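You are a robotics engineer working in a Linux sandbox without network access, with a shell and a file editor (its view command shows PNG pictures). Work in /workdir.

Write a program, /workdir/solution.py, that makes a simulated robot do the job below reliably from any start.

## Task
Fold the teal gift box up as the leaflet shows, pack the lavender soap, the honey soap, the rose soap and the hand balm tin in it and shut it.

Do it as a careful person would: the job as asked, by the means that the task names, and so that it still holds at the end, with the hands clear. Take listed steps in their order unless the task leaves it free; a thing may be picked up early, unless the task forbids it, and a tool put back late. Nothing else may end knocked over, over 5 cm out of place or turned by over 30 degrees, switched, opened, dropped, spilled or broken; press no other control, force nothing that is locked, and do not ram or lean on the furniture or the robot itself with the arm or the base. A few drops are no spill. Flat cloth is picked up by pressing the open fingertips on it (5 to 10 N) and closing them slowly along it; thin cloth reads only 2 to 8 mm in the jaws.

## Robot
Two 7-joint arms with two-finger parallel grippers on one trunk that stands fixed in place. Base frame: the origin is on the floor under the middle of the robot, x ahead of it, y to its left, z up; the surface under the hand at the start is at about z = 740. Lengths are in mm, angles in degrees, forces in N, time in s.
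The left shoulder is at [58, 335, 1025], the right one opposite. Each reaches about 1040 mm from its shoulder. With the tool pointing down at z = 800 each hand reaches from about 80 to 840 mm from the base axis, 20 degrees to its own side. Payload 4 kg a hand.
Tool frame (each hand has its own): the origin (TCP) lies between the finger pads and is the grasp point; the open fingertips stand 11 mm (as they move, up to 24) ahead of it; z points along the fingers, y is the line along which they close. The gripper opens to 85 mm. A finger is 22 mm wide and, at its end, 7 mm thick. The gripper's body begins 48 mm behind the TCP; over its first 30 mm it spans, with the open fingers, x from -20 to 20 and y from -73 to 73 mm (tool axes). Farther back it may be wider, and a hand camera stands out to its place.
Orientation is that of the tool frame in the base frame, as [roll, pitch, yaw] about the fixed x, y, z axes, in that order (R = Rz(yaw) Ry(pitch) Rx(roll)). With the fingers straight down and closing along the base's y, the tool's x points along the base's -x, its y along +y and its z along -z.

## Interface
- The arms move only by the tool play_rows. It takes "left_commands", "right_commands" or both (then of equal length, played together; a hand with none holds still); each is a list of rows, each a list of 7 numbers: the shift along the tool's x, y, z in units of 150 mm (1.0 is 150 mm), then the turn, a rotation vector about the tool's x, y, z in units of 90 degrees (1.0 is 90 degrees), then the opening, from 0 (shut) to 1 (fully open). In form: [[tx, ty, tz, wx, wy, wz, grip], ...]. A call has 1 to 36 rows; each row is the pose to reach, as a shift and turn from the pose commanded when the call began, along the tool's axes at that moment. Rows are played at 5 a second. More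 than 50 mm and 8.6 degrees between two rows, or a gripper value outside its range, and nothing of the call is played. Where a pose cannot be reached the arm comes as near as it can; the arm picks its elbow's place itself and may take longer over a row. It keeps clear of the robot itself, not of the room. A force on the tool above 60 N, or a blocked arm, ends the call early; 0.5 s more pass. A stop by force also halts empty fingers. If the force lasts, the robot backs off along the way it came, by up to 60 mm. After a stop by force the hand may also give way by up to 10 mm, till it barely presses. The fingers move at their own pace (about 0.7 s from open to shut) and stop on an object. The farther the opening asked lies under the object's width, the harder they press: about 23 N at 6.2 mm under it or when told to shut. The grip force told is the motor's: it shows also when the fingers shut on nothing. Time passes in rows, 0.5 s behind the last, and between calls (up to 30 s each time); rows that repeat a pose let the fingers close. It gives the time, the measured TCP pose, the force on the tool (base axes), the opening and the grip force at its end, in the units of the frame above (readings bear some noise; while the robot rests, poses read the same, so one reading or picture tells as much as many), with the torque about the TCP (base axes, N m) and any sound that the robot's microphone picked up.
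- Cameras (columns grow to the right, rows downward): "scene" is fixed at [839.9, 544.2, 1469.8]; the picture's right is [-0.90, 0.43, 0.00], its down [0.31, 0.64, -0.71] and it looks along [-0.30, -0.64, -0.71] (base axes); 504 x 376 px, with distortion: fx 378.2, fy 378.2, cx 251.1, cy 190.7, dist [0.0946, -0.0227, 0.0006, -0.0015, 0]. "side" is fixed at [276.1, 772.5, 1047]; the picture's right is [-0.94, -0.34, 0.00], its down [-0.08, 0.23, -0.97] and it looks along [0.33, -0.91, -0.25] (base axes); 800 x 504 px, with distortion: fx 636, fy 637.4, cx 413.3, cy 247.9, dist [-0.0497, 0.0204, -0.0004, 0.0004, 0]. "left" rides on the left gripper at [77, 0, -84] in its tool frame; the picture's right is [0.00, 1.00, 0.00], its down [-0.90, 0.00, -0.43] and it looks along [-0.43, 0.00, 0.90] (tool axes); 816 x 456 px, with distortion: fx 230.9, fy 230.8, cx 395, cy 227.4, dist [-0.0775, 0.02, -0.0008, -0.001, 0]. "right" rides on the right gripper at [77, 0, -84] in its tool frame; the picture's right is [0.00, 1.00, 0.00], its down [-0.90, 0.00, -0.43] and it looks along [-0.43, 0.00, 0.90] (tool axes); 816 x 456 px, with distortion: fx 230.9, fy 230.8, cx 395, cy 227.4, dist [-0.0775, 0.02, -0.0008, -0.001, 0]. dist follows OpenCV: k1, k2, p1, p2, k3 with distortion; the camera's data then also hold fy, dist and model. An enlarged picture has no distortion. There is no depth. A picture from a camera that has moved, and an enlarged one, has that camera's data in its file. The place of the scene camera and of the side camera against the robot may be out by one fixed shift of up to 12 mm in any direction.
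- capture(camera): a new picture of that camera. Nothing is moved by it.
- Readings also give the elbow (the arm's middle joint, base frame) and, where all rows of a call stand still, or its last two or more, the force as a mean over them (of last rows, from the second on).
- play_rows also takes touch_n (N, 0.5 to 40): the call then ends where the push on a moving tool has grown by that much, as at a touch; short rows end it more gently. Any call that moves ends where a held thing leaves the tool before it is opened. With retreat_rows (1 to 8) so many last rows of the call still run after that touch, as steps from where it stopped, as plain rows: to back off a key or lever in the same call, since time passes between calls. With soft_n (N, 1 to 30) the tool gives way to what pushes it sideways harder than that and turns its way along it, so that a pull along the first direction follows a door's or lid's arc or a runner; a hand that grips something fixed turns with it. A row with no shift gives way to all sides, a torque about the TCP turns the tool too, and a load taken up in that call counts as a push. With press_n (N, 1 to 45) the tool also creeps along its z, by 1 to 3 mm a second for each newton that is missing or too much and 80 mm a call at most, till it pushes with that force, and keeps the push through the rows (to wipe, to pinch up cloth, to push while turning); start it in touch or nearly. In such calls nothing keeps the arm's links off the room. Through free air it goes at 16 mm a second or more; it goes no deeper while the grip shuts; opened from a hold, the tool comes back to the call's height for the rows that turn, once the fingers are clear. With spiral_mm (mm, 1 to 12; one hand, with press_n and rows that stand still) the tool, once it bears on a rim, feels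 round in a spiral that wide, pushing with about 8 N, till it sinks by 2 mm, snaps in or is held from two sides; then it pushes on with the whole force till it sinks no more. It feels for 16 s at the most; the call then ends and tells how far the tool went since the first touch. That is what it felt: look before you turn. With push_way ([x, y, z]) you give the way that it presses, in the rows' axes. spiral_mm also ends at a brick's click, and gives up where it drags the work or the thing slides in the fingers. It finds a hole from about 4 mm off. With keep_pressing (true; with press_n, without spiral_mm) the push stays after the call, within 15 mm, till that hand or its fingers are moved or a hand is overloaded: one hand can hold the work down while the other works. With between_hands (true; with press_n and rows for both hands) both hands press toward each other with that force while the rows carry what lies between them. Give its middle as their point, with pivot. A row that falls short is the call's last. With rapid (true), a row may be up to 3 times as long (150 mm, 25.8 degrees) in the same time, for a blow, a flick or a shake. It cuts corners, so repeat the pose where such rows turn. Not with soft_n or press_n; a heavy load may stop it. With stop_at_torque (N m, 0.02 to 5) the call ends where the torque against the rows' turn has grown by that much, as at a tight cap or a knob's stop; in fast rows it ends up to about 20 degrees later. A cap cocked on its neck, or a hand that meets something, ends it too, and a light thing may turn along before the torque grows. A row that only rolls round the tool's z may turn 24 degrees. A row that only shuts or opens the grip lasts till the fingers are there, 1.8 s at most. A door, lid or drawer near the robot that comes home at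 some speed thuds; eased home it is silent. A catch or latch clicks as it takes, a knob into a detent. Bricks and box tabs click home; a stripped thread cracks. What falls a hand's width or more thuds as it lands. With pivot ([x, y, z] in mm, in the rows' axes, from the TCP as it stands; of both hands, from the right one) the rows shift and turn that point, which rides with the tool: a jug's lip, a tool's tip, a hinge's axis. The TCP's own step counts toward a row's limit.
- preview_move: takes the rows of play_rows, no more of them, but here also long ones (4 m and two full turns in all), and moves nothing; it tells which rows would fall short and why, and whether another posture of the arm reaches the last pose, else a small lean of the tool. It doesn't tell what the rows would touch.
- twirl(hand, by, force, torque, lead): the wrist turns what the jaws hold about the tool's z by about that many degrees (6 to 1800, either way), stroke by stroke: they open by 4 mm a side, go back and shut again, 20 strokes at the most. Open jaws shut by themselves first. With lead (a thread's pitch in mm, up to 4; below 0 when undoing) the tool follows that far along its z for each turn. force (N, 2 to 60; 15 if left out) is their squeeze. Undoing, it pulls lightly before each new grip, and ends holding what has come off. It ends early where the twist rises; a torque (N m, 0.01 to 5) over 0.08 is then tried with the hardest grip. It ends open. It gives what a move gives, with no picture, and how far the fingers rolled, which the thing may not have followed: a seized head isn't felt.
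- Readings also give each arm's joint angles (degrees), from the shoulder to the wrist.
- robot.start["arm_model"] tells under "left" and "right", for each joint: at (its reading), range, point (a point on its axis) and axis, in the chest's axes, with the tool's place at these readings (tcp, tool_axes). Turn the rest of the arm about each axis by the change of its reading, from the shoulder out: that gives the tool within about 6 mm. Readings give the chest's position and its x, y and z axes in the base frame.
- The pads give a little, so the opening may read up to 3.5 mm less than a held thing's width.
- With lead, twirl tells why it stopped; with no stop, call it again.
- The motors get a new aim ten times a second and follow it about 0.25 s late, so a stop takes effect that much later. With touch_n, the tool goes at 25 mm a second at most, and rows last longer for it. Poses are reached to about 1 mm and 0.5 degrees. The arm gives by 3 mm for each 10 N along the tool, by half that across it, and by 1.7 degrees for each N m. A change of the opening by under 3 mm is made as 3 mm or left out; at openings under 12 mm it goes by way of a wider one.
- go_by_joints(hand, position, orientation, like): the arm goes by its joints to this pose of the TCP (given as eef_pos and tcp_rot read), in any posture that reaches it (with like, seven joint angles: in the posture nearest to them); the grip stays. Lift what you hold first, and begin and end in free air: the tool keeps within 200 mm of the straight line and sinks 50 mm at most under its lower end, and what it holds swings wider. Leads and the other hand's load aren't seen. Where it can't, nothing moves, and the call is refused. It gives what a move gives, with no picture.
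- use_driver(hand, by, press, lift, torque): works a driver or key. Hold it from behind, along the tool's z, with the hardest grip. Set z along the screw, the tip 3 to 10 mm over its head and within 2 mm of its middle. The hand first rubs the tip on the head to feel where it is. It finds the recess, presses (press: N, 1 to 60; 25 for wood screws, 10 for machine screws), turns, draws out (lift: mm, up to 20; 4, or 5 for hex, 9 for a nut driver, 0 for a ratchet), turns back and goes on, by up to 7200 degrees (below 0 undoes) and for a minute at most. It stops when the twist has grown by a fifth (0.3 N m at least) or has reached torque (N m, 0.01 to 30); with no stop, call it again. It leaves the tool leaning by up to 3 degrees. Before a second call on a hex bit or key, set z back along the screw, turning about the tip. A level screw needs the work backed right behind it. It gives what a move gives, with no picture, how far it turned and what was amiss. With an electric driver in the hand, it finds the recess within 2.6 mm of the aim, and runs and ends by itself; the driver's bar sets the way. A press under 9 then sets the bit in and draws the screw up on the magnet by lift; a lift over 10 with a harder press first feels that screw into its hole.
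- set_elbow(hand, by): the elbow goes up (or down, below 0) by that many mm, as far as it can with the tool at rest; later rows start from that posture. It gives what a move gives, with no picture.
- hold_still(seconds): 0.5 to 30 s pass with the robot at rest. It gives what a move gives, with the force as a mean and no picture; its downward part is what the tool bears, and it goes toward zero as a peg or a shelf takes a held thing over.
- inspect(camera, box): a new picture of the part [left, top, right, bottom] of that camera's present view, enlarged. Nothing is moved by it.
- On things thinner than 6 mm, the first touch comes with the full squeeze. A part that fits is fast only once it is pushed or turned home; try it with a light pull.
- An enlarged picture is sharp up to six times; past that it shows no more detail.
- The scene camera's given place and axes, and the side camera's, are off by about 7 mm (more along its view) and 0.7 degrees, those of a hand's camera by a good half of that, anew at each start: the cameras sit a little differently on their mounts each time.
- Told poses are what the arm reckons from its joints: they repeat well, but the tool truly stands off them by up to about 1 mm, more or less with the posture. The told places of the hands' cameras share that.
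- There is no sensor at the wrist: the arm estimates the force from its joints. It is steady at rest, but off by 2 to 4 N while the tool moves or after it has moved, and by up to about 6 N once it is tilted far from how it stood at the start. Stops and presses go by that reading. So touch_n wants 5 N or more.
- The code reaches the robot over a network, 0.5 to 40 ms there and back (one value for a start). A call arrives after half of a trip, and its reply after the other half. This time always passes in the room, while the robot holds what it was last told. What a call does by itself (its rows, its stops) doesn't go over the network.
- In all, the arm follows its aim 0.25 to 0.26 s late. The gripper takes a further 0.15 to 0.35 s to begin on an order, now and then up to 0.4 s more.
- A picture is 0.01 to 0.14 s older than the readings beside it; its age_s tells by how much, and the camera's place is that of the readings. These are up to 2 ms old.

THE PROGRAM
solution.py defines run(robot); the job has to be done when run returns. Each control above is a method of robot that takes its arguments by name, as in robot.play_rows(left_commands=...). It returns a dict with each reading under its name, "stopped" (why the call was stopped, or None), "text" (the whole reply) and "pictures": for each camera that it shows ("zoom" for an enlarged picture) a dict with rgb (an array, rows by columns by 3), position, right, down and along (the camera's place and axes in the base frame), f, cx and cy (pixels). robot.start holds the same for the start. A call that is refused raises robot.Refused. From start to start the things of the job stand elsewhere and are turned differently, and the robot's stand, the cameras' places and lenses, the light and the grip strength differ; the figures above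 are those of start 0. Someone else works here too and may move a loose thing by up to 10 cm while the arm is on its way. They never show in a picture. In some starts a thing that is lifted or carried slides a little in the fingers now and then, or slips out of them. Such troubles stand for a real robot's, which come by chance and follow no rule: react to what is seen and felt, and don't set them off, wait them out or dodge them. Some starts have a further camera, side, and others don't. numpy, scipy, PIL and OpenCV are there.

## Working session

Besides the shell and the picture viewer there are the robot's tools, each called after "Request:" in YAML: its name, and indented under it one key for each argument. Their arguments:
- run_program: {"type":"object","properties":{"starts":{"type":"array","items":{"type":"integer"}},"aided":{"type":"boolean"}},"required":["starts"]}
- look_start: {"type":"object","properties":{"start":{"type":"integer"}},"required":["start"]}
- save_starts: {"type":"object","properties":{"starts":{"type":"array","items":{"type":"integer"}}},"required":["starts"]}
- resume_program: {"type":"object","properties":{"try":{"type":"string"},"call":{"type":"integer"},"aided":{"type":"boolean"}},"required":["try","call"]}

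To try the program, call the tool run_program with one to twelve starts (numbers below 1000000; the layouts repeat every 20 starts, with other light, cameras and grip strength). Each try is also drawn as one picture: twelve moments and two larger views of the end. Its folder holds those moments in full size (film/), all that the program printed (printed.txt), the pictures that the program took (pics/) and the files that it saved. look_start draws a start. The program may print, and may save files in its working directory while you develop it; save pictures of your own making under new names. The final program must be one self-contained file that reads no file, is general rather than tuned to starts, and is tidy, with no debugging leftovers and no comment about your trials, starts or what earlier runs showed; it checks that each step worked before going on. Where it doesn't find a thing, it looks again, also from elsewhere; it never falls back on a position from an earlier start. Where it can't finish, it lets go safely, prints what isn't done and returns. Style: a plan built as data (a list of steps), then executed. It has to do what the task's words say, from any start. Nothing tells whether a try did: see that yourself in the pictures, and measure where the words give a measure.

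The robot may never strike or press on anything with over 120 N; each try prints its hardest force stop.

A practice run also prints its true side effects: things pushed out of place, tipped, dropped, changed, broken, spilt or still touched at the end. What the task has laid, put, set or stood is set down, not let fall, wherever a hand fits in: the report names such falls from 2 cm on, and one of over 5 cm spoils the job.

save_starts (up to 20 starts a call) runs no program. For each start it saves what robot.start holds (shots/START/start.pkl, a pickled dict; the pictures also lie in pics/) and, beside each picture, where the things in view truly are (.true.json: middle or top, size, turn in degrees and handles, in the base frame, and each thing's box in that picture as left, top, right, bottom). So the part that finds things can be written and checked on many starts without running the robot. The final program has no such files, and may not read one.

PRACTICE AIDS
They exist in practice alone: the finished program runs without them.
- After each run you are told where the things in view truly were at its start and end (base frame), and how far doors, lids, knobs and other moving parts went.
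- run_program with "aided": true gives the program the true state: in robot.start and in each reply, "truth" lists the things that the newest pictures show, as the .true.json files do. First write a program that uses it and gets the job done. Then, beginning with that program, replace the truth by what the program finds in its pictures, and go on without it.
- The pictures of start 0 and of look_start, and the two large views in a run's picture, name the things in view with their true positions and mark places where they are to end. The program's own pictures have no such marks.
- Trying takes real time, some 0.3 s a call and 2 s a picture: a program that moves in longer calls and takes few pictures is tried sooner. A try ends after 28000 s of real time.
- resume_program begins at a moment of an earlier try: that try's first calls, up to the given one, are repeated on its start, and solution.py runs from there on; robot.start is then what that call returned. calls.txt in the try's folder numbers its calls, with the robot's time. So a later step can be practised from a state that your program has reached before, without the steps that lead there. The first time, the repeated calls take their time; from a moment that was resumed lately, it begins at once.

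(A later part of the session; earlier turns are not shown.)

```bash
cd /workdir && cat src/a_base.py src/b_box.py src/c_see.py
```

```text
"""Folds the teal gift box, packs the three soaps and the tin in it and shuts it.

Box frame: the origin is on the table under the middle of the box's floor, X runs across the box
away from the robot, Y toward the lid, Z up. The "back" hand is the one on the lid's side.
Lengths are in mm, angles in degrees, forces in N.
"""
import re
from collections import namedtuple

import cv2
import numpy as np
from scipy.spatial.transform import Rotation

HANDS = ("left", "right")
SIDE = {"left": 1, "right": -1}
UP = np.array([0.0, 0.0, 1.0])
DOWN = np.diag([-1.0, 1.0, -1.0])
TABLE = 740.0


class Trouble(Exception):
    """Something did not go as it should."""


# ---------------------------------------------------------------- geometry

def vec(*values):
    return np.array(values, float)


def unit(v):
    return np.asarray(v, float) / np.linalg.norm(v)


def sin(degrees):
    return np.sin(np.radians(degrees))


def cos(degrees):
    return np.cos(np.radians(degrees))


def turn(axis, degrees):
    x, y, z = unit(axis)
    cross = np.array([[0, -z, y], [z, 0, -x], [-y, x, 0]])
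    return np.eye(3) + sin(degrees) * cross + (1 - cos(degrees)) * cross @ cross


def heading(v):
    return np.degrees(np.arctan2(v[1], v[0]))


def level(degrees):
    """The horizontal unit vector with this heading."""
    return vec(cos(degrees), sin(degrees), 0)


def wrap(degrees, period=360.0):
    return (degrees + period / 2) % period - period / 2


def span(first, last, step):
    """Values from first to last, both included, at most `step` apart."""
    return np.linspace(first, last, int(np.ceil(abs(last - first) / step)) + 1)


# ---------------------------------------------------------------- the box

CARD = 2.8
Panel = namedtuple("Panel", "parent hinge outward outline")


def cut_blank():
    """The panels as they lie flat, each after the one that it hangs on."""
    def whole(half):
        return half + [(-x, y) for x, y in reversed(half)]

    panels = {
        "floor": (None, (0, 0), (0, 1), whole([(101.5, -66.5), (101.5, 66.5)])),
        "front wall": ("floor", (0, -66.5), (0, -1), whole([(102, -66.5), (102, -114.5)])),
        "wall top": ("front wall", (0, -114.5), (0, -1), whole([(98, -114.5), (98, -121.5)])),
        "inner wall": ("wall top", (0, -121.5), (0, -1), whole(
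            [(98, -121.5), (96.5, -167), (73, -167), (72, -170), (40, -170), (39, -167)])),
        "back wall": ("floor", (0, 66.5), (0, 1), whole([(102, 66.5), (102, 114.5)])),
        "lid": ("back wall", (0, 114.5), (0, 1), whole([(97, 114.5), (97, 237.5)])),
        "flap": ("lid", (0, 237.5), (0, 1), whole([(92, 237.5), (81, 278)])),
    }
    paired = {
        "side": ("floor", (101.5, 0), (1, 0), [(101.5, -63), (149.5, -63), (149.5, 63), (101.5, 63)]),
        "front ear": ("side", (126, -63), (0, -1),
                      [(105, -63), (147.5, -63), (147.5, -102.5), (137.5, -123), (105, -123)]),
        "back ear": ("side", (126, 63), (0, 1), [(105, 63), (147.5, 63), (147.5, 99), (137.5, 119.3), (105, 119.3)]),
        "wing": ("lid", (97, 176), (1, 0),
                 [(97, 120), (107, 124), (117, 132.3), (127, 146), (137, 166.5), (137, 216), (97, 232)]),
    }
    for name, (parent, hinge, outward, outline) in paired.items():
        for word, sign in (("near ", -1), ("far ", 1)):
            flip = vec(sign, 1)
            panels[word + name] = (word + parent if parent in paired else parent,
                                   hinge * flip, outward * flip, outline * flip)
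    return {name: Panel(parent, vec(*hinge, CARD / 2), vec(*outward, 0), np.array(outline, float))
            for name, (parent, hinge, outward, outline) in panels.items()}


PANELS = cut_blank()


def folds_of(angles):
    """For each panel, the turn and shift from its flat place to its folded one, in the box frame."""
    folds = {None: (np.eye(3), np.zeros(3))}
    for name, panel in PANELS.items():
        R, t = folds[panel.parent]
        own = turn((panel.outward[1], -panel.outward[0], 0), angles.get(name, 0.0))
        folds[name] = R @ own, t + R @ (panel.hinge - own @ panel.hinge)
    return folds


def outer_face(name, angles, out, along=0.0):
    """A point on a panel's outer face, `out` from its hinge, and that face's normal, in the box frame."""
    panel, (R, t) = PANELS[name], folds_of(angles)[name]
    flat = panel.hinge + out * panel.outward + along * abs(panel.outward[[1, 0, 2]]) - UP * CARD / 2
    return R @ flat + t, -R[:, 2]


class Box:
    """Where the box is and how far each of its panels is folded."""

    def __init__(self, centre, yaw, mirror=1, angles=None):
        self.centre, self.yaw, self.mirror = np.array(centre, float), float(yaw), mirror
        self.angles = dict.fromkeys(PANELS, 0.0) if angles is None else angles
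        self.axes = turn(UP, yaw) * [mirror, 1, 1]

    def moved(self, by=0.0, turned=0.0):
        return Box(self.centre + by, self.yaw + turned, self.mirror, self.angles)

    def folded(self, angles):
        return Box(self.centre, self.yaw, self.mirror, {**self.angles, **angles})

    def at(self, point):
        return self.centre + np.asarray(point, float) @ self.axes.T

    def way(self, *direction):
        return self.axes @ vec(*direction)

    def local(self, point):
        return (point - self.centre) @ self.axes

    def folds(self):
        return folds_of(self.angles)

    def outline(self):
        """The corners of all panels in the base frame."""
        folds = self.folds()
        return self.at(np.vstack([np.insert(panel.outline, 2, CARD / 2, axis=1) @ folds[name][0].T + folds[name][1]
                                  for name, panel in PANELS.items()]))


# ---------------------------------------------------------------- pictures

def hues(rgb):
    """Two measures of colour and a weak one of brightness; exposure and colour cast only shift them."""
    red, green, blue = cv2.split(np.log(np.asarray(rgb, np.float32) + 25))
    return cv2.merge([1.5 * (red - green), blue - green, 0.15 * green])


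class View:
    """A picture without its lens distortion, and the place of the camera that took it."""

    def __init__(self, camera, picture, mount=np.zeros(6)):
        self.camera = camera
        self.K = np.array([[picture["f"], 0, picture["cx"]],
                           [0, picture.get("fy", picture["f"]), picture["cy"]], [0, 0, 1]])
        self.told = vec(*picture["position"]), np.array([picture[axis] for axis in ("right", "down", "along")])
        self.remount(mount)
        rgb = np.ascontiguousarray(picture["rgb"], np.uint8)
        self.rgb = cv2.undistort(rgb, self.K, vec(*picture.get("dist", [0] * 5))).astype(np.float32)
        red, green, blue = cv2.split(cv2.GaussianBlur(self.rgb, (0, 0), 0.7))
        bright = np.maximum(red, green)
        self.tint = green - red
        teal = (self.tint > 0.15 * (green + red) + 3) & (blue > red)
        bare = ~teal & (bright > 0.33 * np.percentile(bright, 80))
        self.evidence = teal.astype(np.float32) - bare
        label = green - blue > 0.5 * self.tint
        self.plain = (bare | teal & label).astype(np.float32)
        self.table_hues = np.median(hues(self.rgb[::4, ::4])[bare[::4, ::4]], axis=0)

    def remount(self, mount):
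        """Corrects the told place by a shift and a turn along the camera's own axes."""
        position, axes = self.told
        self.position = position + mount[:3] @ axes
        self.axes = Rotation.from_rotvec(np.radians(mount[3:])).as_matrix() @ axes

    def depth(self, points):
        return (points - self.position) @ self.axes[2]

    def project(self, points):
        rays = (points - self.position) @ (self.K @ self.axes).T
        return rays[..., :2] / np.maximum(rays[..., 2:], 1.0)

    def on_plane(self, pixels, z):
        """Where the rays of these pixels meet the height z."""
        rays = np.insert(np.asarray(pixels, float), 2, 1, axis=-1) @ np.linalg.inv(self.K).T @ self.axes
        return self.position + rays * (z - self.position[2]) / np.minimum(rays[..., 2:], -0.02)

    def sample(self, image, pixels):
        return cv2.remap(image, pixels.astype(np.float32), None, cv2.INTER_LINEAR)

    def faces(self, box):
        """For each panel the side that is turned to the camera: its flat corners and its present ones."""
        folds, eye = box.folds(), box.local(self.position)
        for name, panel in PANELS.items():
            R, t = folds[name]
            flat = np.insert(panel.outline, 2, CARD * ((eye - t) @ R[:, 2] > CARD / 2), axis=1)
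            yield name, flat, box.at(flat @ R.T + t)

    def draw(self, box, scale=1.0):
        """The pixels that the box would cover."""
        mask = np.zeros([int(n * scale) for n in self.tint.shape], np.uint8)
        folds = box.folds()
        shapes = [corners for _, _, corners in self.faces(box)]
        for name, panel in PANELS.items():
            if box.angles[name] > 5:
                ends = panel.outline[abs((panel.outline - panel.hinge[:2]) @ panel.outward[:2]) < 0.1]
                flat = np.insert(ends, 2, 0, axis=1)
                own, parent = (flat @ folds[n][0].T + folds[n][1] for n in (name, panel.parent))
                shapes.append(box.at(np.vstack([own, parent[::-1]])))
        for corners in shapes:
            corners = self._in_front(corners)
            if len(corners) > 2:
                pixels = (self.project(corners) + 0.5) * scale - 0.5
                cv2.fillPoly(mask, [np.round(pixels * 8).astype(np.int32)], 1, shift=3)
        return mask

    def _in_front(self, corners):
        depth = self.depth(corners) - 15
        if depth.min() > 0:
            return corners
        kept = []
        for a, b, da, db in zip(corners, np.roll(corners, -1, 0), depth, np.roll(depth, -1)):
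            kept += [a] * int(da > 0) + ([a + (b - a) * da / (da - db)] if da * db < 0 else [])
        return np.array(kept)


def match_outline(view, box, window):
    """Points on the box's outline as it would look, each with the edge of teal that lies nearest in the picture."""
    names, flat, points, ahead = [], [], [], []
    for name, corners, placed in view.faces(box):
        for a, b, pa, pb in zip(corners, np.roll(corners, -1, 0), placed, np.roll(placed, -1, 0)):
            count = int(np.linalg.norm(b - a) / 4)
            for t in (np.arange(1, count) / count if count > 2 else []):
                names.append(name)
                flat.append(a + t * (b - a))
                points.append(pa + t * (pb - pa))
                ahead.append(pa + (t + 0.01) * (pb - pa))
    names, flat, points = np.array(names), np.array(flat), np.array(points)
    pixels = view.project(points)
    normals = (view.project(np.array(ahead)) - pixels)[:, ::-1] * [1, -1]
    normals /= np.linalg.norm(normals, axis=1, keepdims=True) + 1e-9
    covered = view.sample(view.draw(box).astype(np.float32),
                          pixels[:, None] + normals[:, None] * vec(-5, -2.5, 2.5, 5)[:, None])
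    normals *= np.where(covered[:, 1] > covered[:, 2], 1, -1)[:, None]
    on_outline = abs(covered @ vec(1, 1, -1, -1)) > 1.7

    offsets = np.arange(-window - 3, window + 3.1, 0.5)
    lines = pixels[:, None] + normals[:, None] * offsets[:, None]
    tint, evidence = view.sample(view.tint, lines), view.sample(view.evidence, lines)
    drop = np.maximum(tint[:, :-2] - tint[:, 2:], 0)
    is_edge = (evidence[:, :-12] > 0.5) & (evidence[:, 12:] < -0.5)
    strength = drop[:, 5:-5] * is_edge * np.exp(-(offsets[6:-6] / window) ** 2)
    around = strength.argmax(axis=1)[:, None] + np.arange(1, 10)
    weights = np.take_along_axis(drop, around, axis=1) ** 2 + 1e-9
    found = (weights * offsets[1:-1][around]).sum(axis=1) / weights.sum(axis=1)
    keep = on_outline & (strength.max(axis=1) > 0) & (view.depth(points) > 30)
    return names[keep], flat[keep], normals[keep], (pixels + normals * found[:, None])[keep]


def outline_errors(view, box, folds, match):
    names, flat, normals, seen = match
    points = np.zeros_like(flat)
    for name in set(names):
        points[names == name] = flat[names == name] @ folds[name][0].T + folds[name][1]
    return ((view.project(box.at(points)) - seen) * normals).sum(axis=1)


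def fit_outline(views, build, spreads, windows):
    """Finds the unknowns, expected near zero within `spreads`, with which build(unknowns) fits the pictures."""
    unknowns, errors = np.zeros(len(spreads)), np.zeros(0)
    for window in windows:
        box = build(unknowns)
        matches = [match_outline(view, box, window) for view in views]

        def measure(values):
            trial = build(values)
            folds = trial.folds()
            return np.concatenate([outline_errors(v, trial, folds, m) for v, m in zip(views, matches)])

        errors = measure(unknowns)
        slopes = np.column_stack([(measure(unknowns + step) - errors) / 0.01 for step in np.eye(len(spreads)) * 0.01])
        change = np.zeros(len(spreads))
        for _ in range(6):
            weights = 0.25 / (1 + ((errors + slopes @ change) / (window / 4)) ** 2)
            normal = slopes.T @ (slopes * weights[:, None]) + np.diag(spreads ** -2.0)
            change = -np.linalg.solve(normal, slopes.T @ (errors * weights) + unknowns / spreads ** 2)
        unknowns, errors = unknowns + change, errors + slopes @ change
    return unknowns, errors


def agreement(views, box):
    """How much teal the box would explain, less the bare table that it would hide, in pixels."""
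    return sum(4.0 * (view.draw(box, 0.5) * view.evidence[::2, ::2][:len(view.tint) // 2, :view.tint.shape[1] // 2]).sum()
               for view in views)


def fit_mounts(views, box):
    """The flat blank's place and the errors of the cameras' mounts, from pictures taken at several poses."""
    cameras = sorted({view.camera for view in views})

    def build(unknowns):
        for view in views:
            view.remount(unknowns[3:].reshape(-1, 6)[cameras.index(view.camera)])
        return box.moved(vec(*unknowns[:2], 0), unknowns[2])

    spreads = [vec(3, 3, 7, 0.4, 0.4, 0.4) * (1 if camera in HANDS else 2) for camera in cameras]
    unknowns, _ = fit_outline(views, build, np.concatenate([(20, 20, 5), *spreads]), (16, 10, 5, 3, 2))
    return build(unknowns), dict(zip(cameras, unknowns[3:].reshape(-1, 6)))


def fit_box(views, box, loose, firm):
    """The box as the pictures show it near the given place, or None if they show it otherwise."""
    for name in loose:
        trials = [box.folded({name: angle}) for angle in np.append(np.arange(0, 126, 6), box.angles[name])]
        box = max(trials, key=lambda trial: agreement(views, trial) - 8 * abs(trial.angles[name] - box.angles[name]))
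    free = [name for name, panel in PANELS.items()
            if name in loose or panel.parent and name not in firm and (box.angles[name] or box.angles[panel.parent])]

    def build(unknowns):
        angles = {name: box.angles[name] + change for name, change in zip(free, unknowns[3:])}
        return box.moved(vec(*unknowns[:2], 0), unknowns[2]).folded(angles)

    unknowns, errors = fit_outline(views, build, vec(10, 10, 3, *[8] * len(free)), (14, 8, 4, 2))
    return build(unknowns) if (abs(errors) < 1.5).sum() > 80 else None


def table_grid(middle, half, step):
    x, y = np.meshgrid(*[np.arange(-h, h + 1, step) for h in half], indexing="ij")
    return middle + np.stack([x, y, 0 * x], axis=-1)


def search_box(views, box, reach, turns):
    """The best place for the box within `reach` of the given one, among the given turns."""
    step, size = 5.0, 320
    wide = table_grid(box.centre + UP * CARD, (size + reach, size + reach), step)
    narrow = table_grid(box.centre + UP * CARD, (size, size), step)
    best = (-np.inf, box)
    seen = [view.sample(view.evidence, view.project(wide)) for view in views]
    for turned in turns:
        trial = box.moved(turned=turned)
        if max(box.angles.values()) < 1:
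            above = trial.local(narrow)[..., :2].astype(np.float32)
            shapes = [cv2.remap(FLAT_SHAPE, above + 320, None, cv2.INTER_LINEAR)] * len(views)
        else:
            shapes = [view.sample(view.draw(trial).astype(np.float32), view.project(narrow)) for view in views]
        scores = sum(cv2.matchTemplate(a, b, cv2.TM_CCORR) for a, b in zip(seen, shapes))
        if scores.max() > best[0]:
            shift = vec(*np.unravel_index(scores.argmax(), scores.shape)) * step - reach
            best = (scores.max(), trial.moved(vec(*shift, 0)))
    return best[1]


def flat_shape():
    shape = np.zeros((640, 640), np.float32)
    for panel in PANELS.values():
        cv2.fillPoly(shape, [np.round(panel.outline + 320).astype(np.int32)], 1.0)
    return shape


FLAT_SHAPE = flat_shape()
```

```bash
cd /workdir && cat src/d_items.py src/e_arms.py src/f_bench.py
```

```text
# ---------------------------------------------------------------- the things to pack, and the leaflet

Item = namedtuple("Item", "length width height colour")
ITEMS = {
    "lavender soap": Item(66, 42, 20, (188, 157, 202)),
    "honey soap": Item(66, 42, 20, (232, 205, 130)),
    "rose soap": Item(66, 42, 20, (238, 192, 195)),
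    "hand balm tin": Item(43, 43, 19, (122, 175, 127)),
}
UPTURNED = {"hand balm tin": Item(51, 51, 19, (200, 200, 205))}
WOOD, PAPER, METAL = (200, 172, 130), (245, 240, 225), (175, 165, 148)
Sighting = namedtuple("Sighting", "place yaw score")


def item_pattern(item, yaw, step):
    """How an item looks from above, and the weights that set its coloured part against its pale one."""
    half = int((np.hypot(item.length, item.width) / 2 + 2) / step) * step
    along, across, _ = np.moveaxis(abs(table_grid(0, (half, half), step) @ turn(UP, yaw)), -1, 0)
    if item.length == item.width:
        whole = np.hypot(along, across) - item.length / 2
        pale, paleness = np.maximum(whole, -4 - whole), METAL
    else:
        whole = np.maximum(along - item.length / 2, across - item.width / 2)
        pale, paleness = np.maximum(whole, along - 12), PAPER
    whole, pale = (np.clip(0.5 - outside / step, 0, 1) for outside in (whole, pale))
    shares = np.stack([1 - whole, whole - pale, pale], axis=-1)
    weights = (whole - pale) / (whole - pale).sum() - pale / pale.sum()
    return hues(shares @ np.array([WOOD, item.colour, paleness])), weights.astype(np.float32)


def likeness(picture, pattern, weights):
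    """For each place in the picture, from 0 to 1, how well both the pattern's shape and its colour fit."""
    shape = np.maximum(cv2.matchTemplate(picture, pattern, cv2.TM_CCOEFF_NORMED), 0)
    colour = np.stack([cv2.matchTemplate(hue, weights, cv2.TM_CCORR) for hue in cv2.split(picture)[:2]], axis=-1)
    wanted = unit(np.tensordot(weights, pattern[..., :2]))
    return shape * np.maximum(colour @ wanted / (np.linalg.norm(colour, axis=-1) + 1e-3), 0) ** 2


def from_above(view, grid):
    """The picture laid out on a grid, with the box, the fingers and all that is unseen painted like the table."""
    pixels = view.project(grid)
    picture = hues(view.sample(view.rgb, pixels))
    picture[view.sample(view.plain, pixels) < 0.9] = view.table_hues
    grain = np.random.default_rng(0).normal(0, 0.02, picture.shape)
    return picture + grain.astype(np.float32)


def spot_item(views, item, middle, reach, step, turns, taken):
    """The place and turn, within `reach` of `middle` and off the places taken, that look most like the item."""
    turns = [0.0] if item.length == item.width else turns
    patterns = [item_pattern(item, yaw, step) for yaw in turns]
    reach = np.round(vec(*reach) / step) * step
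    places = table_grid(middle, reach, step)
    grid = table_grid(middle + UP * (item.height - 1), reach + len(patterns[0][0]) // 2 * step, step)
    pictures = [from_above(view, grid) for view in views]
    scores = np.array([[likeness(picture, *pattern) for pattern in patterns] for picture in pictures])
    for place in taken:
        scores *= np.linalg.norm((places - place)[..., :2], axis=-1) > 36
    best = np.unravel_index((scores ** 3).sum(axis=0).argmax(), scores.shape[1:])
    return Sighting(places[best[1:]], turns[best[0]], max(score[best] for score in scores))


def leaflet_foot(views, box):
    """How far ahead the leaflet stands, told from its lowest teal drawings."""
    grid = table_grid(vec(750, 0, TABLE), (300, 500), 3)
    drawings = []
    for view in views:
        pixels = view.project(grid)
        on_box = view.sample(cv2.dilate(view.draw(box), np.ones((13, 13), np.uint8)), pixels)
        teal = (view.sample(view.evidence, pixels) > 0.9) & (view.sample(view.plain, pixels) < 0.1) & (on_box == 0)
        teal = cv2.morphologyEx(teal.astype(np.uint8), cv2.MORPH_OPEN, np.ones((5, 5), np.uint8))
        drawings += list(grid[teal > 0, 0])
    return min(drawings, default=np.inf) - 40
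# ---------------------------------------------------------------- moving the hands

def tool_axes(fingers, camera):
    """The axes of a tool whose fingers point one way, with its camera toward the other."""
    z = unit(fingers)
    x = unit(camera - z * (z @ camera))
    return np.column_stack([x, np.cross(z, x), z])


def finger_reach(opening):
    """How far the fingertips stand ahead of the TCP at this opening."""
    return float(np.interp(opening, [0, 10, 20, 30, 40, 50, 60, 70, 80, 85],
                           [24.2, 24.6, 24.5, 23.8, 22.6, 21.1, 19.0, 16.3, 12.9, 10.9]))


class Pose:
    """A place of the TCP, the tool's axes and an opening."""

    def __init__(self, p, R, opening):
        self.p, self.R, self.opening = np.array(p, float), R, float(opening)

    @classmethod
    def at_tip(cls, tip, R, opening):
        return cls(tip - R[:, 2] * finger_reach(opening), R, opening)

    @property
    def tip(self):
        return self.p + self.R[:, 2] * finger_reach(self.opening)

    def shifted(self, by):
        return Pose(self.p + by, self.R, self.opening)

    def raised(self, height):
        """The same pose with the fingertips at least this high over the table."""
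        return self.shifted(UP * max(0.0, TABLE + height - self.tip[2]))

    def opened(self, opening):
        return Pose(self.p, self.R, opening)

    def within_reach(self, hand):
        """The same pose, leant outward as far as the arm needs it to get there."""
        pose, shoulder = self, vec(58, 335 * SIDE[hand], 1025)
        for lean in range(1, 25):
            if np.linalg.norm(pose.p - 310 * pose.R[:, 2] - shoulder) < 724:
                break
            pose = Pose(self.p, turn(np.cross(self.p - shoulder, UP), lean) @ self.R, self.opening)
        return pose


def lean_and_yaw(hand, R):
    """Splits the tool's axes into a lean from the vertical and a yaw within the wrist's range."""
    axis = np.cross(-UP, R[:, 2])
    size = np.linalg.norm(axis)
    lean = axis / max(size, 1e-9) * np.arctan2(size, -R[2, 2])
    upright = Rotation.from_rotvec(-lean).as_matrix() @ R
    middle = 120.0 * SIDE[hand]
    return lean, middle + wrap(heading(-upright[:, 0]) - middle)


def between(hand, a, b, mm, degrees=8.0):
    """Rows from pose a (left out) to pose b."""
    (lean_a, yaw_a), (lean_b, yaw_b) = lean_and_yaw(hand, a.R), lean_and_yaw(hand, b.R)
    swing = np.hypot(yaw_b - yaw_a, 1.3 * np.degrees(np.linalg.norm(lean_b - lean_a)))
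    count = int(max(1, np.ceil(np.linalg.norm(b.p - a.p) / mm - 1e-6), np.ceil(swing / degrees)))
    rows = []
    for t in np.arange(1, count + 1) / count:
        lean = Rotation.from_rotvec(lean_a + t * (lean_b - lean_a)).as_matrix()
        rows.append(Pose(a.p + t * (b.p - a.p), lean @ turn(UP, yaw_a + t * (yaw_b - yaw_a)) @ DOWN, b.opening))
    return rows


class Arms:
    """Moves the hands to poses that are given in the base frame."""

    def __init__(self, robot):
        self.robot, self.reading = robot, robot.start
        self.aim = {hand: self.measured(hand) for hand in HANDS}
        self.clicks, self.carrying = 0, None

    def measured(self, hand):
        R = Rotation.from_euler("xyz", self.reading[hand + "_tcp_rot"], degrees=True).as_matrix()
        return Pose(self.reading[hand + "_eef_pos"], R, np.clip(self.width(hand), 0, 85))

    def width(self, hand):
        return self.reading[hand + "_grip_width"]

    def force(self, hand):
        return vec(*self.reading[hand + "_wrist_force"])

    def sync(self, hand):
        self.aim[hand] = self.measured(hand).opened(self.aim[hand].opening)

    def play(self, paths, **options):
        """Plays rows for one hand or both; True if they all ran to their end."""
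        count = max(map(len, paths.values()))
        paths = {hand: rows + rows[-1:] * (count - len(rows)) for hand, rows in paths.items()}
        commands = {hand + "_commands": [self._row(hand, pose) for pose in rows[:36]] for hand, rows in paths.items()}
        self.reading = self.robot.play_rows(**commands, **options)
        self.clicks += "click" in self.reading["text"]
        ended = self.reading["stopped"] or any("out of reach" in key for key in self.reading)
        for hand, rows in paths.items():
            self.aim[hand] = rows[:36][-1]
            if ended or "press_n" in options:
                self.sync(hand)
        sprang_off = re.search(r"row (\d+).*left the tool", self.reading["stopped"] or "")
        if sprang_off and not self.carrying:
            row = int(sprang_off.group(1))
            return self.play({hand: self.path(hand, [rows[row - 1]]) + rows[row:] for hand, rows in paths.items()}, **options)
        return not ended and (count <= 36 or self.play({hand: rows[36:] for hand, rows in paths.items()}, **options))

    def _row(self, hand, pose):
        start = self.aim[hand]
        shift = start.R.T @ (pose.p - start.p) / 150.0
        spin = Rotation.from_matrix(start.R.T @ pose.R).as_rotvec() / (np.pi / 2)
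        return [float(value) for value in (*shift, *spin, np.clip(pose.opening / 85.0, 0, 1))]

    def path(self, hand, poses, mm=45.0):
        return [row for a, b in zip([self.aim[hand], *poses], poses) for row in between(hand, a, b, mm)]

    def together(self, poses, mm=45.0):
        """Moves each of the named hands through its poses; they have to arrive."""
        if not self.play({hand: self.path(hand, own, mm) for hand, own in poses.items()}):
            raise Trouble("a move was cut short: %s" % (self.reading["stopped"] or "out of reach"))

    def move(self, hand, *poses, mm=45.0):
        self.together({hand: poses}, mm)

    def go(self, hand, *poses, mm=45.0):
        """A move through free air; what is missing at its end is made up."""
        self.move(hand, *poses, mm=mm)
        now, goal = self.measured(hand), poses[-1]
        if np.linalg.norm(now.p - goal.p) > 1.0 or abs(now.R - goal.R).max() > 0.012:
            self.sync(hand)
            self.move(hand, goal)

    def go_by_joints(self, hand, pose):
        """Goes to the pose with the elbow out and the wrist at the start of its range."""
        angles = Rotation.from_matrix(pose.R).as_euler("xyz", degrees=True)
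        self.reading = self.robot.go_by_joints(hand=hand, position=pose.p.tolist(), orientation=angles.tolist(),
                                               like=[-30, 25, -60, 95, 22, 70, 145])
        self.sync(hand)

    def grip(self, hand, opening):
        self.play({hand: [self.aim[hand].opened(opening)]})
        return self.width(hand)

    def touch(self, hand, by, newtons=6.0, mm=1.5):
        """Goes on by this shift until the tool meets something; True if it did."""
        self.play({hand: self.path(hand, [self.aim[hand].shifted(by)], mm)}, touch_n=newtons)
        return bool(self.reading["stopped"])

    def press(self, hand, way, newtons, rows, **options):
        way = (self.aim[hand].R.T @ unit(way)).tolist()
        if not self.play({hand: rows}, press_n=newtons, push_way=way, **options):
            raise Trouble("a press was cut short")

    def wait(self, seconds):
        self.reading = self.robot.hold_still(seconds=seconds)
# ---------------------------------------------------------------- knowing where things are

TO_ROBOT, AWAY, TO_FRONT, TO_BACK = (-1, 0), (1, 0), (0, -1), (0, 1)
STATIONS = {"front": (0, -180, 130), "back": (0, 300, 130)}
SURE, FAINT = 0.55, 0.3
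ALL_TURNS = np.arange(0, 180, 15)


class Bench:
    """What the robot knows of the table, and its means to look at it and to move about over it."""

    def __init__(self, robot):
        self.robot, self.arms = robot, Arms(robot)
        self.mounts = {camera: np.zeros(6) for camera in (*HANDS, "scene")}
        self.box = self.goal = None
        self.leaflet = np.inf
        self.items, self.dropped = {}, {}
        self.unsure = self.firm = ()

    def hand(self, role):
        return "left" if (role == "back") == (self.goal.mirror > 0) else "right"

    def role(self, hand):
        return "back" if hand == self.hand("back") else "front"

    def pose(self, tip, camera, opening=0, lean=(0, 0)):
        """The pose with the fingertips at a point of the box frame and the wrist leaning toward its X and Y."""
        fingers = self.box.way(*-np.tan(np.radians(lean)), -1)
        return Pose.at_tip(self.box.at(tip), tool_axes(fingers, self.box.way(*camera, 0)), opening)

    def against(self, face, camera, lean=(0, 0), gap=0.0, opening=0, finger=None):
        """The pose in which the shut fingers, or one of the open ones, touch a face given as (point, normal)."""
        point, normal = face
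        axes = self.box.axes.T @ self.pose((0, 0, 0), camera, opening, lean).R
        if finger is None:
            middle, profile = 0.0, [(-13.5, -7), (-7, 0), (7, 0), (13.5, -7)]
        else:
            side = np.sign(axes[:2, 1] @ finger)
            middle, profile = side * (opening / 2 + 3.5), [(-3.5, 0), (3.5, 0), (10 * side, -7)]
        corners = np.array([(x, y, z) for x in (-11, 11) for y, z in profile]) @ axes.T
        return self.pose(point + normal * (gap - (corners @ normal).min()) - middle * axes[:, 1], camera, opening, lean)

    def travel(self, hand, pose, height=100):
        """Goes over the box to a pose; where the way is long, by the hand's own end of the box."""
        height = max(height, self.box.outline()[:, 2].max() - TABLE + 25)
        start, end = self.arms.aim[hand].raised(height), pose.raised(height)
        rows = between(hand, start, end, 45)
        halfway = rows[len(rows) // 2]
        own_end = STATIONS[self.role(hand)][1]
        missing = np.sign(own_end) * max(0.0, np.sign(own_end) * (own_end - self.box.local(halfway.tip)[1]))
        detour = [halfway.shifted(self.box.way(0, missing, 0))] if len(rows) > 4 else []
        self.arms.go(hand, start, *detour, end, pose)

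    def step_aside(self, hand, farther=0):
        x, y, z = STATIONS[self.role(hand)]
        self.travel(hand, self.pose((x, y + np.sign(y) * farther, z), TO_ROBOT), z)

    def views(self, *cameras):
        return [View(camera, self.robot.capture(camera=camera)["pictures"][camera], self.mounts[camera])
                for camera in cameras]

    def overlook(self, x=400.0):
        """Pictures of the whole table."""
        R = tool_axes(vec(sin(15), 0, -cos(15)), vec(-1, 0, 0))
        poses = {hand: Pose((x, 280 * SIDE[hand], 1060), R, 85) for hand in HANDS}
        twisted = [hand for hand in HANDS if self.arms.reading[hand + "_joint angles"][2] > 20]
        ways = {hand: [self.arms.aim[hand].raised(200)] + [poses[hand]] * (hand not in twisted) for hand in HANDS}
        self.arms.play({hand: self.arms.path(hand, way) for hand, way in ways.items()})
        for hand in twisted:
            self.arms.go_by_joints(hand, poses[hand])
        return self.views(*HANDS, "scene")

    def survey(self):
        """Finds the blank, the leaflet and the items, and how the cameras truly sit on their mounts."""
        wide = self.overlook()
        box = search_box(wide, Box((550, 0, TABLE), 0), 400, np.arange(0, 360, 4))
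        if agreement(wide, box) < 0.25 * sum(view.draw(box).sum() for view in wide):
            raise Trouble("the blank is not to be seen")
        x, y, _ = box.at((0, 50, 0))
        near = []
        for yaw in (180, 0):
            self.arms.together({hand: [Pose((max(x - 25, 420), np.clip(y, -80, 80) + 170 * SIDE[hand], TABLE + 150),
                                            turn(UP, yaw) @ DOWN, 85)] for hand in HANDS})
            near += self.views(*HANDS)
        again = search_box(near[-2:], box, 150, np.arange(-40, 41, 4))
        if np.linalg.norm(again.centre - box.centre) > 22 or abs(again.yaw - box.yaw) > 5:
            raise Trouble("the blank was moved")
        self.box, self.mounts = fit_mounts(wide + near, box)
        self.leaflet = leaflet_foot(wide[:2], self.box)
        self.items = {}
        for name in ITEMS:
            self.find(name, wide + near)

    def other_places(self, name):
        return [sighting.place for other, sighting in self.items.items() if other != name]

    def spot(self, name, views, middle, reach, step, turns=ALL_TURNS):
        """The likeliest sighting of an item near a place; one that has fallen may lie upside down."""
        looks = {ITEMS[name], UPTURNED.get(name, ITEMS[name])} if name in self.dropped else {ITEMS[name]}
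        return max((spot_item(views, look, middle, reach, step, turns, self.other_places(name)) for look in looks),
                   key=lambda sighting: sighting.score)

    def find(self, name, views):
        """Searches the whole table for an item."""
        sighting = spot_item(views, ITEMS[name], vec(540, 0, TABLE), (320, 600), 4, ALL_TURNS, self.other_places(name))
        if sighting.score < SURE:
            raise Trouble("the %s is not to be seen" % name)
        self.items[name] = sighting

    def look(self):
        """Measures where the box is and how its panels stand; those that it is unsure of may stand anyhow."""
        views = self.views(*HANDS)
        box = fit_box(views, self.box, self.unsure, self.firm)
        if box is None:
            views += self.views("scene")
            box = fit_box(views[:2], search_box(views, self.box, 130, np.arange(-45, 46, 3)), self.unsure, self.firm)
        if box is None:
            raise Trouble("the box does not look as it should")
        self.box, self.unsure = box, ()

    def check(self, wanted):
        """Looks at the panels, given as {name: (least, usual, most)}, and tells of those that stand wrongly."""
        self.box = self.box.folded({name: usual for name, (_, usual, _) in wanted.items()})
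        self.unsure = tuple(wanted)
        self.look()
        for name, (least, _, most) in wanted.items():
            if not least <= self.box.angles[name] <= most:
                raise Trouble("the %s stands at %.0f degrees" % (name, self.box.angles[name]))
```

```bash
cd /workdir && cat src/g_items.py src/i_plan.py
```

```text
# ---------------------------------------------------------------- handling the items

WORK_AREA = [(-175, -205, 0), (175, -205, 0), (175, 380, 0), (-175, 380, 0)]
DRAG_POINTS = [[(0, -145, 0), (0, 257, 0)], [(-126, 0, 0), (126, 0, 0)],
               [(126, -90, 0), (-116, 190, 0)], [(-126, -90, 0), (116, 190, 0)]]
SLOTS = [(-44, 28), (44, 28), (-44, -24), (44, -24)]
GRIP_HEIGHT, CARRY_HEIGHT, OVER_WALLS = 8.5, 40, 72


def rim(middle, yaw, length, width):
    """Points all round a rectangle on the table."""
    t = np.linspace(-0.5, 0.5, 21)
    sides = [side for end in (-0.5, 0.5) for side in (np.c_[t, 0 * t + end, 0 * t], np.c_[0 * t + end, t, 0 * t])]
    return middle + (np.vstack(sides) * [length, width, 0]) @ turn(UP, yaw).T


class Packer(Bench):
    """Makes room for the box, lays it square and packs it."""

    def __init__(self, robot):
        super().__init__(robot)
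        self.trail = []

    def slide_path(self):
        """Places of the blank on its way to the goal, kept off the leaflet."""
        middle, start = vec(0, 40, 0), Box(self.box.centre, self.box.yaw, self.goal.mirror)
        limit = max(self.leaflet - 30, start.outline()[:, 0].max())
        places = []
        for t in np.linspace(0, 1, 25):
            box = start.moved(turned=t * wrap(self.goal.yaw - start.yaw))
            box = box.moved((1 - t) * start.at(middle) + t * self.goal.at(middle) - box.at(middle))
            places.append(box.moved(vec(min(0.0, limit - box.outline()[:, 0].max()), 0, 0)))
        return places

    def make_room(self):
        """Chooses where the box is to be folded and moves the items that would be in the way."""
        mirror = 1 if abs(wrap(self.box.yaw)) < 90 else -1
        self.goal = Box((min(self.leaflet - 232, 510), -30 * mirror, TABLE), 90 - 90 * mirror, mirror)
        self.box = Box(self.box.centre, self.box.yaw, mirror)
        corners = np.vstack([box.outline() for box in self.slide_path()] + [self.goal.at(WORK_AREA)])
        area = cv2.convexHull(corners[:, :2].astype(np.float32))

        def clearance(place):
            return -cv2.pointPolygonTest(area, (float(place[0]), float(place[1])), True)

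        for name in ITEMS:
            x, y, _ = place = self.items[name].place
            if clearance(place) < 42:
                spots = table_grid(vec(self.goal.centre[0] + 55, 385 * np.sign(y), TABLE), (95, 115), 10).reshape(-1, 3)
                free = [spot for spot in spots if clearance(spot) > 52
                        and all(np.linalg.norm(spot - other) > 100 for other in self.other_places(name))]
                if not free:
                    raise Trouble("there is no room for the %s" % name)
                self.park(name, min(free, key=lambda spot: np.linalg.norm(spot - place)))

    def keep_room(self):
        """Looks at the items once more and moves those that have got into the way."""
        views = self.overlook()
        for name in ITEMS:
            seen = self.spot(name, views, self.items[name].place, (120, 120), 4)
            if seen.score > SURE:
                self.items[name] = seen
        self.make_room()

    def park(self, name, spot):
        hand = self.fetch(name)
        R = turn(UP, 90 * SIDE[hand]) @ DOWN
        self.carry(hand, Pose.at_tip(spot + UP * CARRY_HEIGHT, R, self.arms.aim[hand].opening))
        self.set_down(hand, TABLE)
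        self.items[name] = Sighting(spot, 0.0, 1.0)

    def square_up(self):
        """Slides the flat blank to its goal under the fingertips of both hands."""
        for _ in range(6):
            path = [box for box in self.slide_path() if abs(wrap(box.yaw - self.box.yaw)) < 46]
            if np.linalg.norm(self.box.centre - self.goal.centre) < 14 and abs(wrap(self.box.yaw - self.goal.yaw)) < 3:
                return
            halfway = path[len(path) // 2]
            pair = max(DRAG_POINTS, key=lambda pair: abs(unit(np.diff(halfway.at(pair), axis=0)[0])[1]))
            points = dict(zip(HANDS, sorted(pair, key=lambda point: -halfway.at(point)[1])))

            def finger(hand, box, height):
                taut = UP * height + (path.index(box) / len(path)) * 3 * unit(points[hand] - np.mean(pair, axis=0))
                return Pose.at_tip(box.at(points[hand] + taut), DOWN, 0)

            self.arms.together({hand: [self.arms.aim[hand].raised(110), finger(hand, path[0], 110)] for hand in HANDS})
            self.box = path[0]
            self.look()
            if np.linalg.norm(self.box.centre - path[0].centre) > 8:
                continue
            self.arms.together({hand: [finger(hand, path[0], 8)] for hand in HANDS}, mm=20)
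            rows = {hand: [finger(hand, box, 8) for box in path[:1] * 8 + path] for hand in HANDS}
            if not self.arms.play(rows, press_n=9):
                raise Trouble("the blank does not slide")
            self.arms.together({hand: [self.arms.aim[hand].raised(110)] for hand in HANDS}, mm=25)
            self.box = path[-1]
            self.look()
        raise Trouble("the blank does not lie square")

    def by_box(self, name, margin=90):
        """Whether an item lies in the folded box, or so near it that a hand has to mind the walls."""
        x, y, _ = self.box.local(self.items[name].place)
        return self.box.angles["front wall"] > 45 and abs(x) < 101 + margin and abs(y) < 66 + margin

    def hand_for(self, name):
        if name in self.dropped and self.by_box(name):
            return self.dropped[name]
        return "left" if self.items[name].place[1] > 0 else "right"

    def grip_axes(self, hand, name):
        """The tool's axes for taking an item: by its ends, with the fingers clear of its neighbours."""
        (place, yaw, _), item, now = self.items[name], ITEMS[name], self.arms.aim[hand]
        obstacles = np.vstack([rim(seen.place, seen.yaw, *ITEMS[other][:2]) for other, seen in self.items.items()
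                               if other != name] + [rim(self.box.centre, self.box.yaw, 198, 122)] * int(self.by_box(name)))
        there = name in self.dropped and np.linalg.norm((now.p - place)[:2]) < 120
        usual = SIDE[hand] * lean_and_yaw(hand, now.R)[1] if there else 90

        def cost(R):
            across, along, _ = abs((obstacles - place) @ R).T
            room = np.hypot(np.maximum(across - 11, 0), np.maximum(abs(along - item.length / 2 - 12) - 8, 0)).min()
            camera = place + 77 * R[:, 0]
            twist = SIDE[hand] * lean_and_yaw(hand, R)[1]
            return (abs(twist - usual) + 1000 * (not 30 < twist < 275) + 15 * max(0, 15 - room)
                    + 3 * max(0, camera[0] - self.leaflet + 60) * (abs(camera[1]) < abs(place[1]) + 20)
                    + 2 * max(0, place[0] - 77 * R[0, 0] - 760))

        yaws = np.arange(0, 360, 15) if item.length == item.width else (yaw - 90, yaw + 90)
        return min((turn(UP, yaw) @ DOWN for yaw in yaws), key=cost)

    def locate(self, name):
        """Brings a hand over the item, with its camera above it, and measures where it lies."""
        for _ in range(5):
            place, hand = self.items[name].place, self.hand_for(name)
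            R = self.grip_axes(hand, name)
            hover = Pose(place - (15 if self.by_box(name) else 50) * R[:, 0] + UP * 110, R, 85).within_reach(hand)
            height = 100 if max(self.box.angles.values()) < 20 else 200
            far = np.linalg.norm((hover.p - self.arms.aim[hand].p)[:2]) > 120
            way = [pose.raised(height).within_reach(hand) for pose in (self.arms.aim[hand], hover) if far]
            self.arms.go(hand, *way, hover)
            views = self.views(hand)
            rough = self.spot(name, views, place, (130, 130), 2.5, np.arange(0, 180, 10))
            fine = self.spot(name, views, rough.place, (6, 6), 1, rough.yaw + np.arange(-8, 9, 2))
            near = np.linalg.norm(fine.place - place) < 25
            if fine.score > (FAINT if near else SURE):
                self.items[name] = fine
                if near:
                    return hand
            else:
                self.find(name, self.overlook())
        raise Trouble("the %s is not to be found" % name)

    def fetch(self, name):
        """Picks an item up; returns the hand that holds it."""
        hand, item = self.locate(name), ITEMS[name]
        R = min((self.grip_axes(hand, name) @ turn(UP, half) for half in (0, 180)),
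                key=lambda R: abs(R - self.arms.aim[hand].R).sum())
        spare, height = (8, OVER_WALLS) if self.by_box(name) else (15, CARRY_HEIGHT)
        grasp = Pose.at_tip(self.items[name].place + UP * GRIP_HEIGHT, R, item.length).opened(item.length + spare)
        self.arms.go(hand, grasp.shifted(UP * height).within_reach(hand), mm=25)
        if self.arms.touch(hand, grasp.p - self.arms.aim[hand].p, 10, 4):
            raise Trouble("the fingers met something at the %s" % name)
        self.arms.carrying, self.trail = (hand, name), []
        self.arms.grip(hand, item.length - 12)
        self.arms.move(hand, self.arms.aim[hand].shifted(UP * (height - GRIP_HEIGHT)), mm=12)
        self.check_grip()
        return hand

    def has_item(self):
        hand, name = self.arms.carrying
        return abs(self.arms.width(hand) - ITEMS[name].length + 1.5) < 5

    def check_grip(self):
        if not self.has_item():
            raise Trouble("the %s is not in the fingers" % self.arms.carrying[1])

    def carry(self, hand, *poses):
        for pose in poses:
            self.trail.append(self.arms.aim[hand])
            self.arms.go(hand, pose.within_reach(hand), mm=30)
            self.check_grip()

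    def put_back(self):
        """Takes what is still in the fingers back the way it came and sets it down."""
        hand, name = self.arms.carrying
        if self.has_item():
            if self.trail:
                self.arms.move(hand, self.arms.aim[hand].raised(self.trail[-1].tip[2] - TABLE), *self.trail[::-1], mm=25)
            self.trail = []
            self.set_down(hand, TABLE)
        else:
            self.dropped[name] = hand
        self.arms.carrying, last = None, self.arms.measured(hand)
        self.items[name] = Sighting(vec(*last.tip[:2], TABLE), heading(last.R[:, 1]), 0.0)

    def set_down(self, hand, surface):
        """Lowers what the hand carries until it rests, and lets it go."""
        self.check_grip()
        name = self.arms.carrying[1]
        height = self.arms.measured(hand).tip[2] - surface - GRIP_HEIGHT
        self.arms.move(hand, self.arms.aim[hand].shifted(-UP * max(0.0, height - 26)), mm=12)
        self.arms.touch(hand, -UP * (min(height, 26) + 4))
        if self.arms.measured(hand).tip[2] > surface + GRIP_HEIGHT + 12:
            raise Trouble("something is in the way of the %s" % name)
        self.arms.grip(hand, ITEMS[name].length + 7)
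        self.arms.carrying = None
        self.arms.move(hand, self.arms.aim[hand].raised(OVER_WALLS), mm=15)

    def pack(self, name):
        """Puts an item into the box, in the row on the side that it comes from."""
        other = HANDS[self.hand_for(name) == "left"]
        self.step_aside(other, 100 * (self.role(other) == "front"))
        hand = self.fetch(name)
        opening, side = self.arms.aim[hand].opening, self.box.local(self.items[name].place)[1]
        free = [slot for slot in SLOTS if all(np.linalg.norm(self.box.local(place)[:2] - slot) > 30
                                              for place in self.other_places(name))]
        slot = min(free, key=lambda slot: abs(slot[1] - side))
        camera, height = TO_FRONT if self.role(hand) == "back" else TO_BACK, self.arms.aim[hand].tip[2] - TABLE
        if self.role(hand) == "back":
            lane = [self.pose((160, y, height), AWAY, opening) for y in (340, 40)]
        else:
            lane = [self.pose((slot[0], -150, height), camera, opening)]
        if not self.by_box(name, 0):
            self.carry(hand, *(lane[-1:] if self.by_box(name) else lane))
        self.look()
        above = self.pose((*slot, OVER_WALLS), camera, ITEMS[name].length).opened(opening)
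        self.carry(hand, self.arms.aim[hand].raised(OVER_WALLS + 4), above)
        self.set_down(hand, TABLE + CARD)
        self.items[name] = self.spot(name, self.views(hand), self.box.at((*slot, 0)), (12, 12), 1.5,
                                     self.box.yaw + np.arange(-15, 16, 5))
        if self.items[name].score < FAINT:
            raise Trouble("the %s is not to be seen in the box" % name)
# ---------------------------------------------------------------- the plan

Step = namedtuple("Step", "what hold action arguments", defaults=[()])
SIDE_UP, EAR_IN, WING_UP, FLAP_UP = (72, 83, 97), (62, 80, 100), (78, 89, 102), (40, 52, 72)
TRIES = 4

PLAN = [
    Step("find the things", None, Folder.survey),
    Step("make room for the box", None, Folder.make_room),
    Step("lay the blank square", None, Folder.square_up),
    Step("keep the room free", None, Folder.keep_room),
    Step("lift the near side", ON_FLOOR_FROM_BACK, Folder.lift, ("front", "near side", -25, TO_FRONT, 20, 35)),
    Step("lift the far side", ON_FLOOR_FROM_BACK, Folder.lift, ("front", "far side", -25, TO_FRONT, 20, 35)),
    Step("fold the far side up", ON_FLOOR_FROM_BACK, Folder.fold_up, ("front", "far side", -25, 153, 3, SIDE_UP)),
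    Step("fold the near side up", ON_FLOOR_FROM_BACK, Folder.fold_up, ("front", "near side", -25, 153, 3, SIDE_UP)),
    Step("turn the near front ear in", ON_FLOOR_FROM_BACK, Folder.turn_in, ("front", "near front ear", 145, EAR_IN)),
    Step("turn the far front ear in", ON_FLOOR_FROM_BACK, Folder.turn_in, ("front", "far front ear", 145, EAR_IN)),
    Step("lift the inner wall", ON_FLOOR_FROM_BACK, Folder.lift, ("front", "inner wall", 0, AWAY, 9, 62)),
    Step("fold the front wall up", ON_FLOOR_FROM_BACK, Folder.raise_front),
    Step("fold the inner wall down", ON_FLOOR_FROM_BACK, Folder.tuck_front),
    Step("press its tabs home", ON_FLOOR_FROM_BACK, Folder.lock_front),
    Step("turn the far back ear in", ON_FRONT_WALL, Folder.turn_in, ("back", "far back ear", 150, EAR_IN)),
    Step("turn the near back ear in", ON_FRONT_WALL, Folder.turn_in, ("back", "near back ear", 150, EAR_IN)),
    Step("lift the near wing", ON_LID, Folder.lift, ("back", "near wing", 6, TO_BACK, 20, 45)),
    Step("lift the far wing", ON_LID, Folder.lift, ("back", "far wing", 6, TO_BACK, 20, 45)),
    Step("fold the far wing up", ON_LID, Folder.fold_up, ("back", "far wing", 19, 155, 5, WING_UP)),
    Step("fold the near wing up", ON_LID, Folder.fold_up, ("back", "near wing", 19, 155, 5, WING_UP)),
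    Step("lift the flap", ON_LID, Folder.lift, ("back", "flap", 55, AWAY, 20, 45)),
    Step("fold the flap up", ON_LID, Folder.fold_up, ("back", "flap", 45, 100, 1, FLAP_UP)),
    Step("fold the back wall up", ON_FLOOR_FROM_FRONT, Folder.raise_back),
    Step("pack the lavender soap", None, Folder.pack, ("lavender soap",)),
    Step("pack the honey soap", None, Folder.pack, ("honey soap",)),
    Step("pack the rose soap", None, Folder.pack, ("rose soap",)),
    Step("pack the hand balm tin", None, Folder.pack, ("hand balm tin",)),
    Step("shut the lid", ON_FRONT_WALL, Folder.shut),
    Step("take the hands away", None, Folder.clear_hands),
]


def attempt(folder, what, *actions):
    """Runs the actions; tells whether they all worked."""
    try:
        for action in actions:
            action()
    except (Trouble, folder.robot.Refused) as trouble:
        print("Could not %s: %s." % (what, trouble))
        return False
    return True


def carry_out(folder, step):
    for _ in range(TRIES):
        if attempt(folder, step.what, lambda: folder.hold(step.hold), lambda: step.action(folder, *step.arguments)):
            return True
        attempt(folder, "back off", folder.back_off)
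    return False


def run(robot):
    folder = Folder(robot)
    for number, step in enumerate(PLAN):
        if not carry_out(folder, step):
            attempt(folder, "take the hands away", folder.clear_hands)
            print("Not done: %s." % "; ".join(rest.what for rest in PLAN[number:-1]))
            return
    print("Done: the box is folded, packed and shut.")
```

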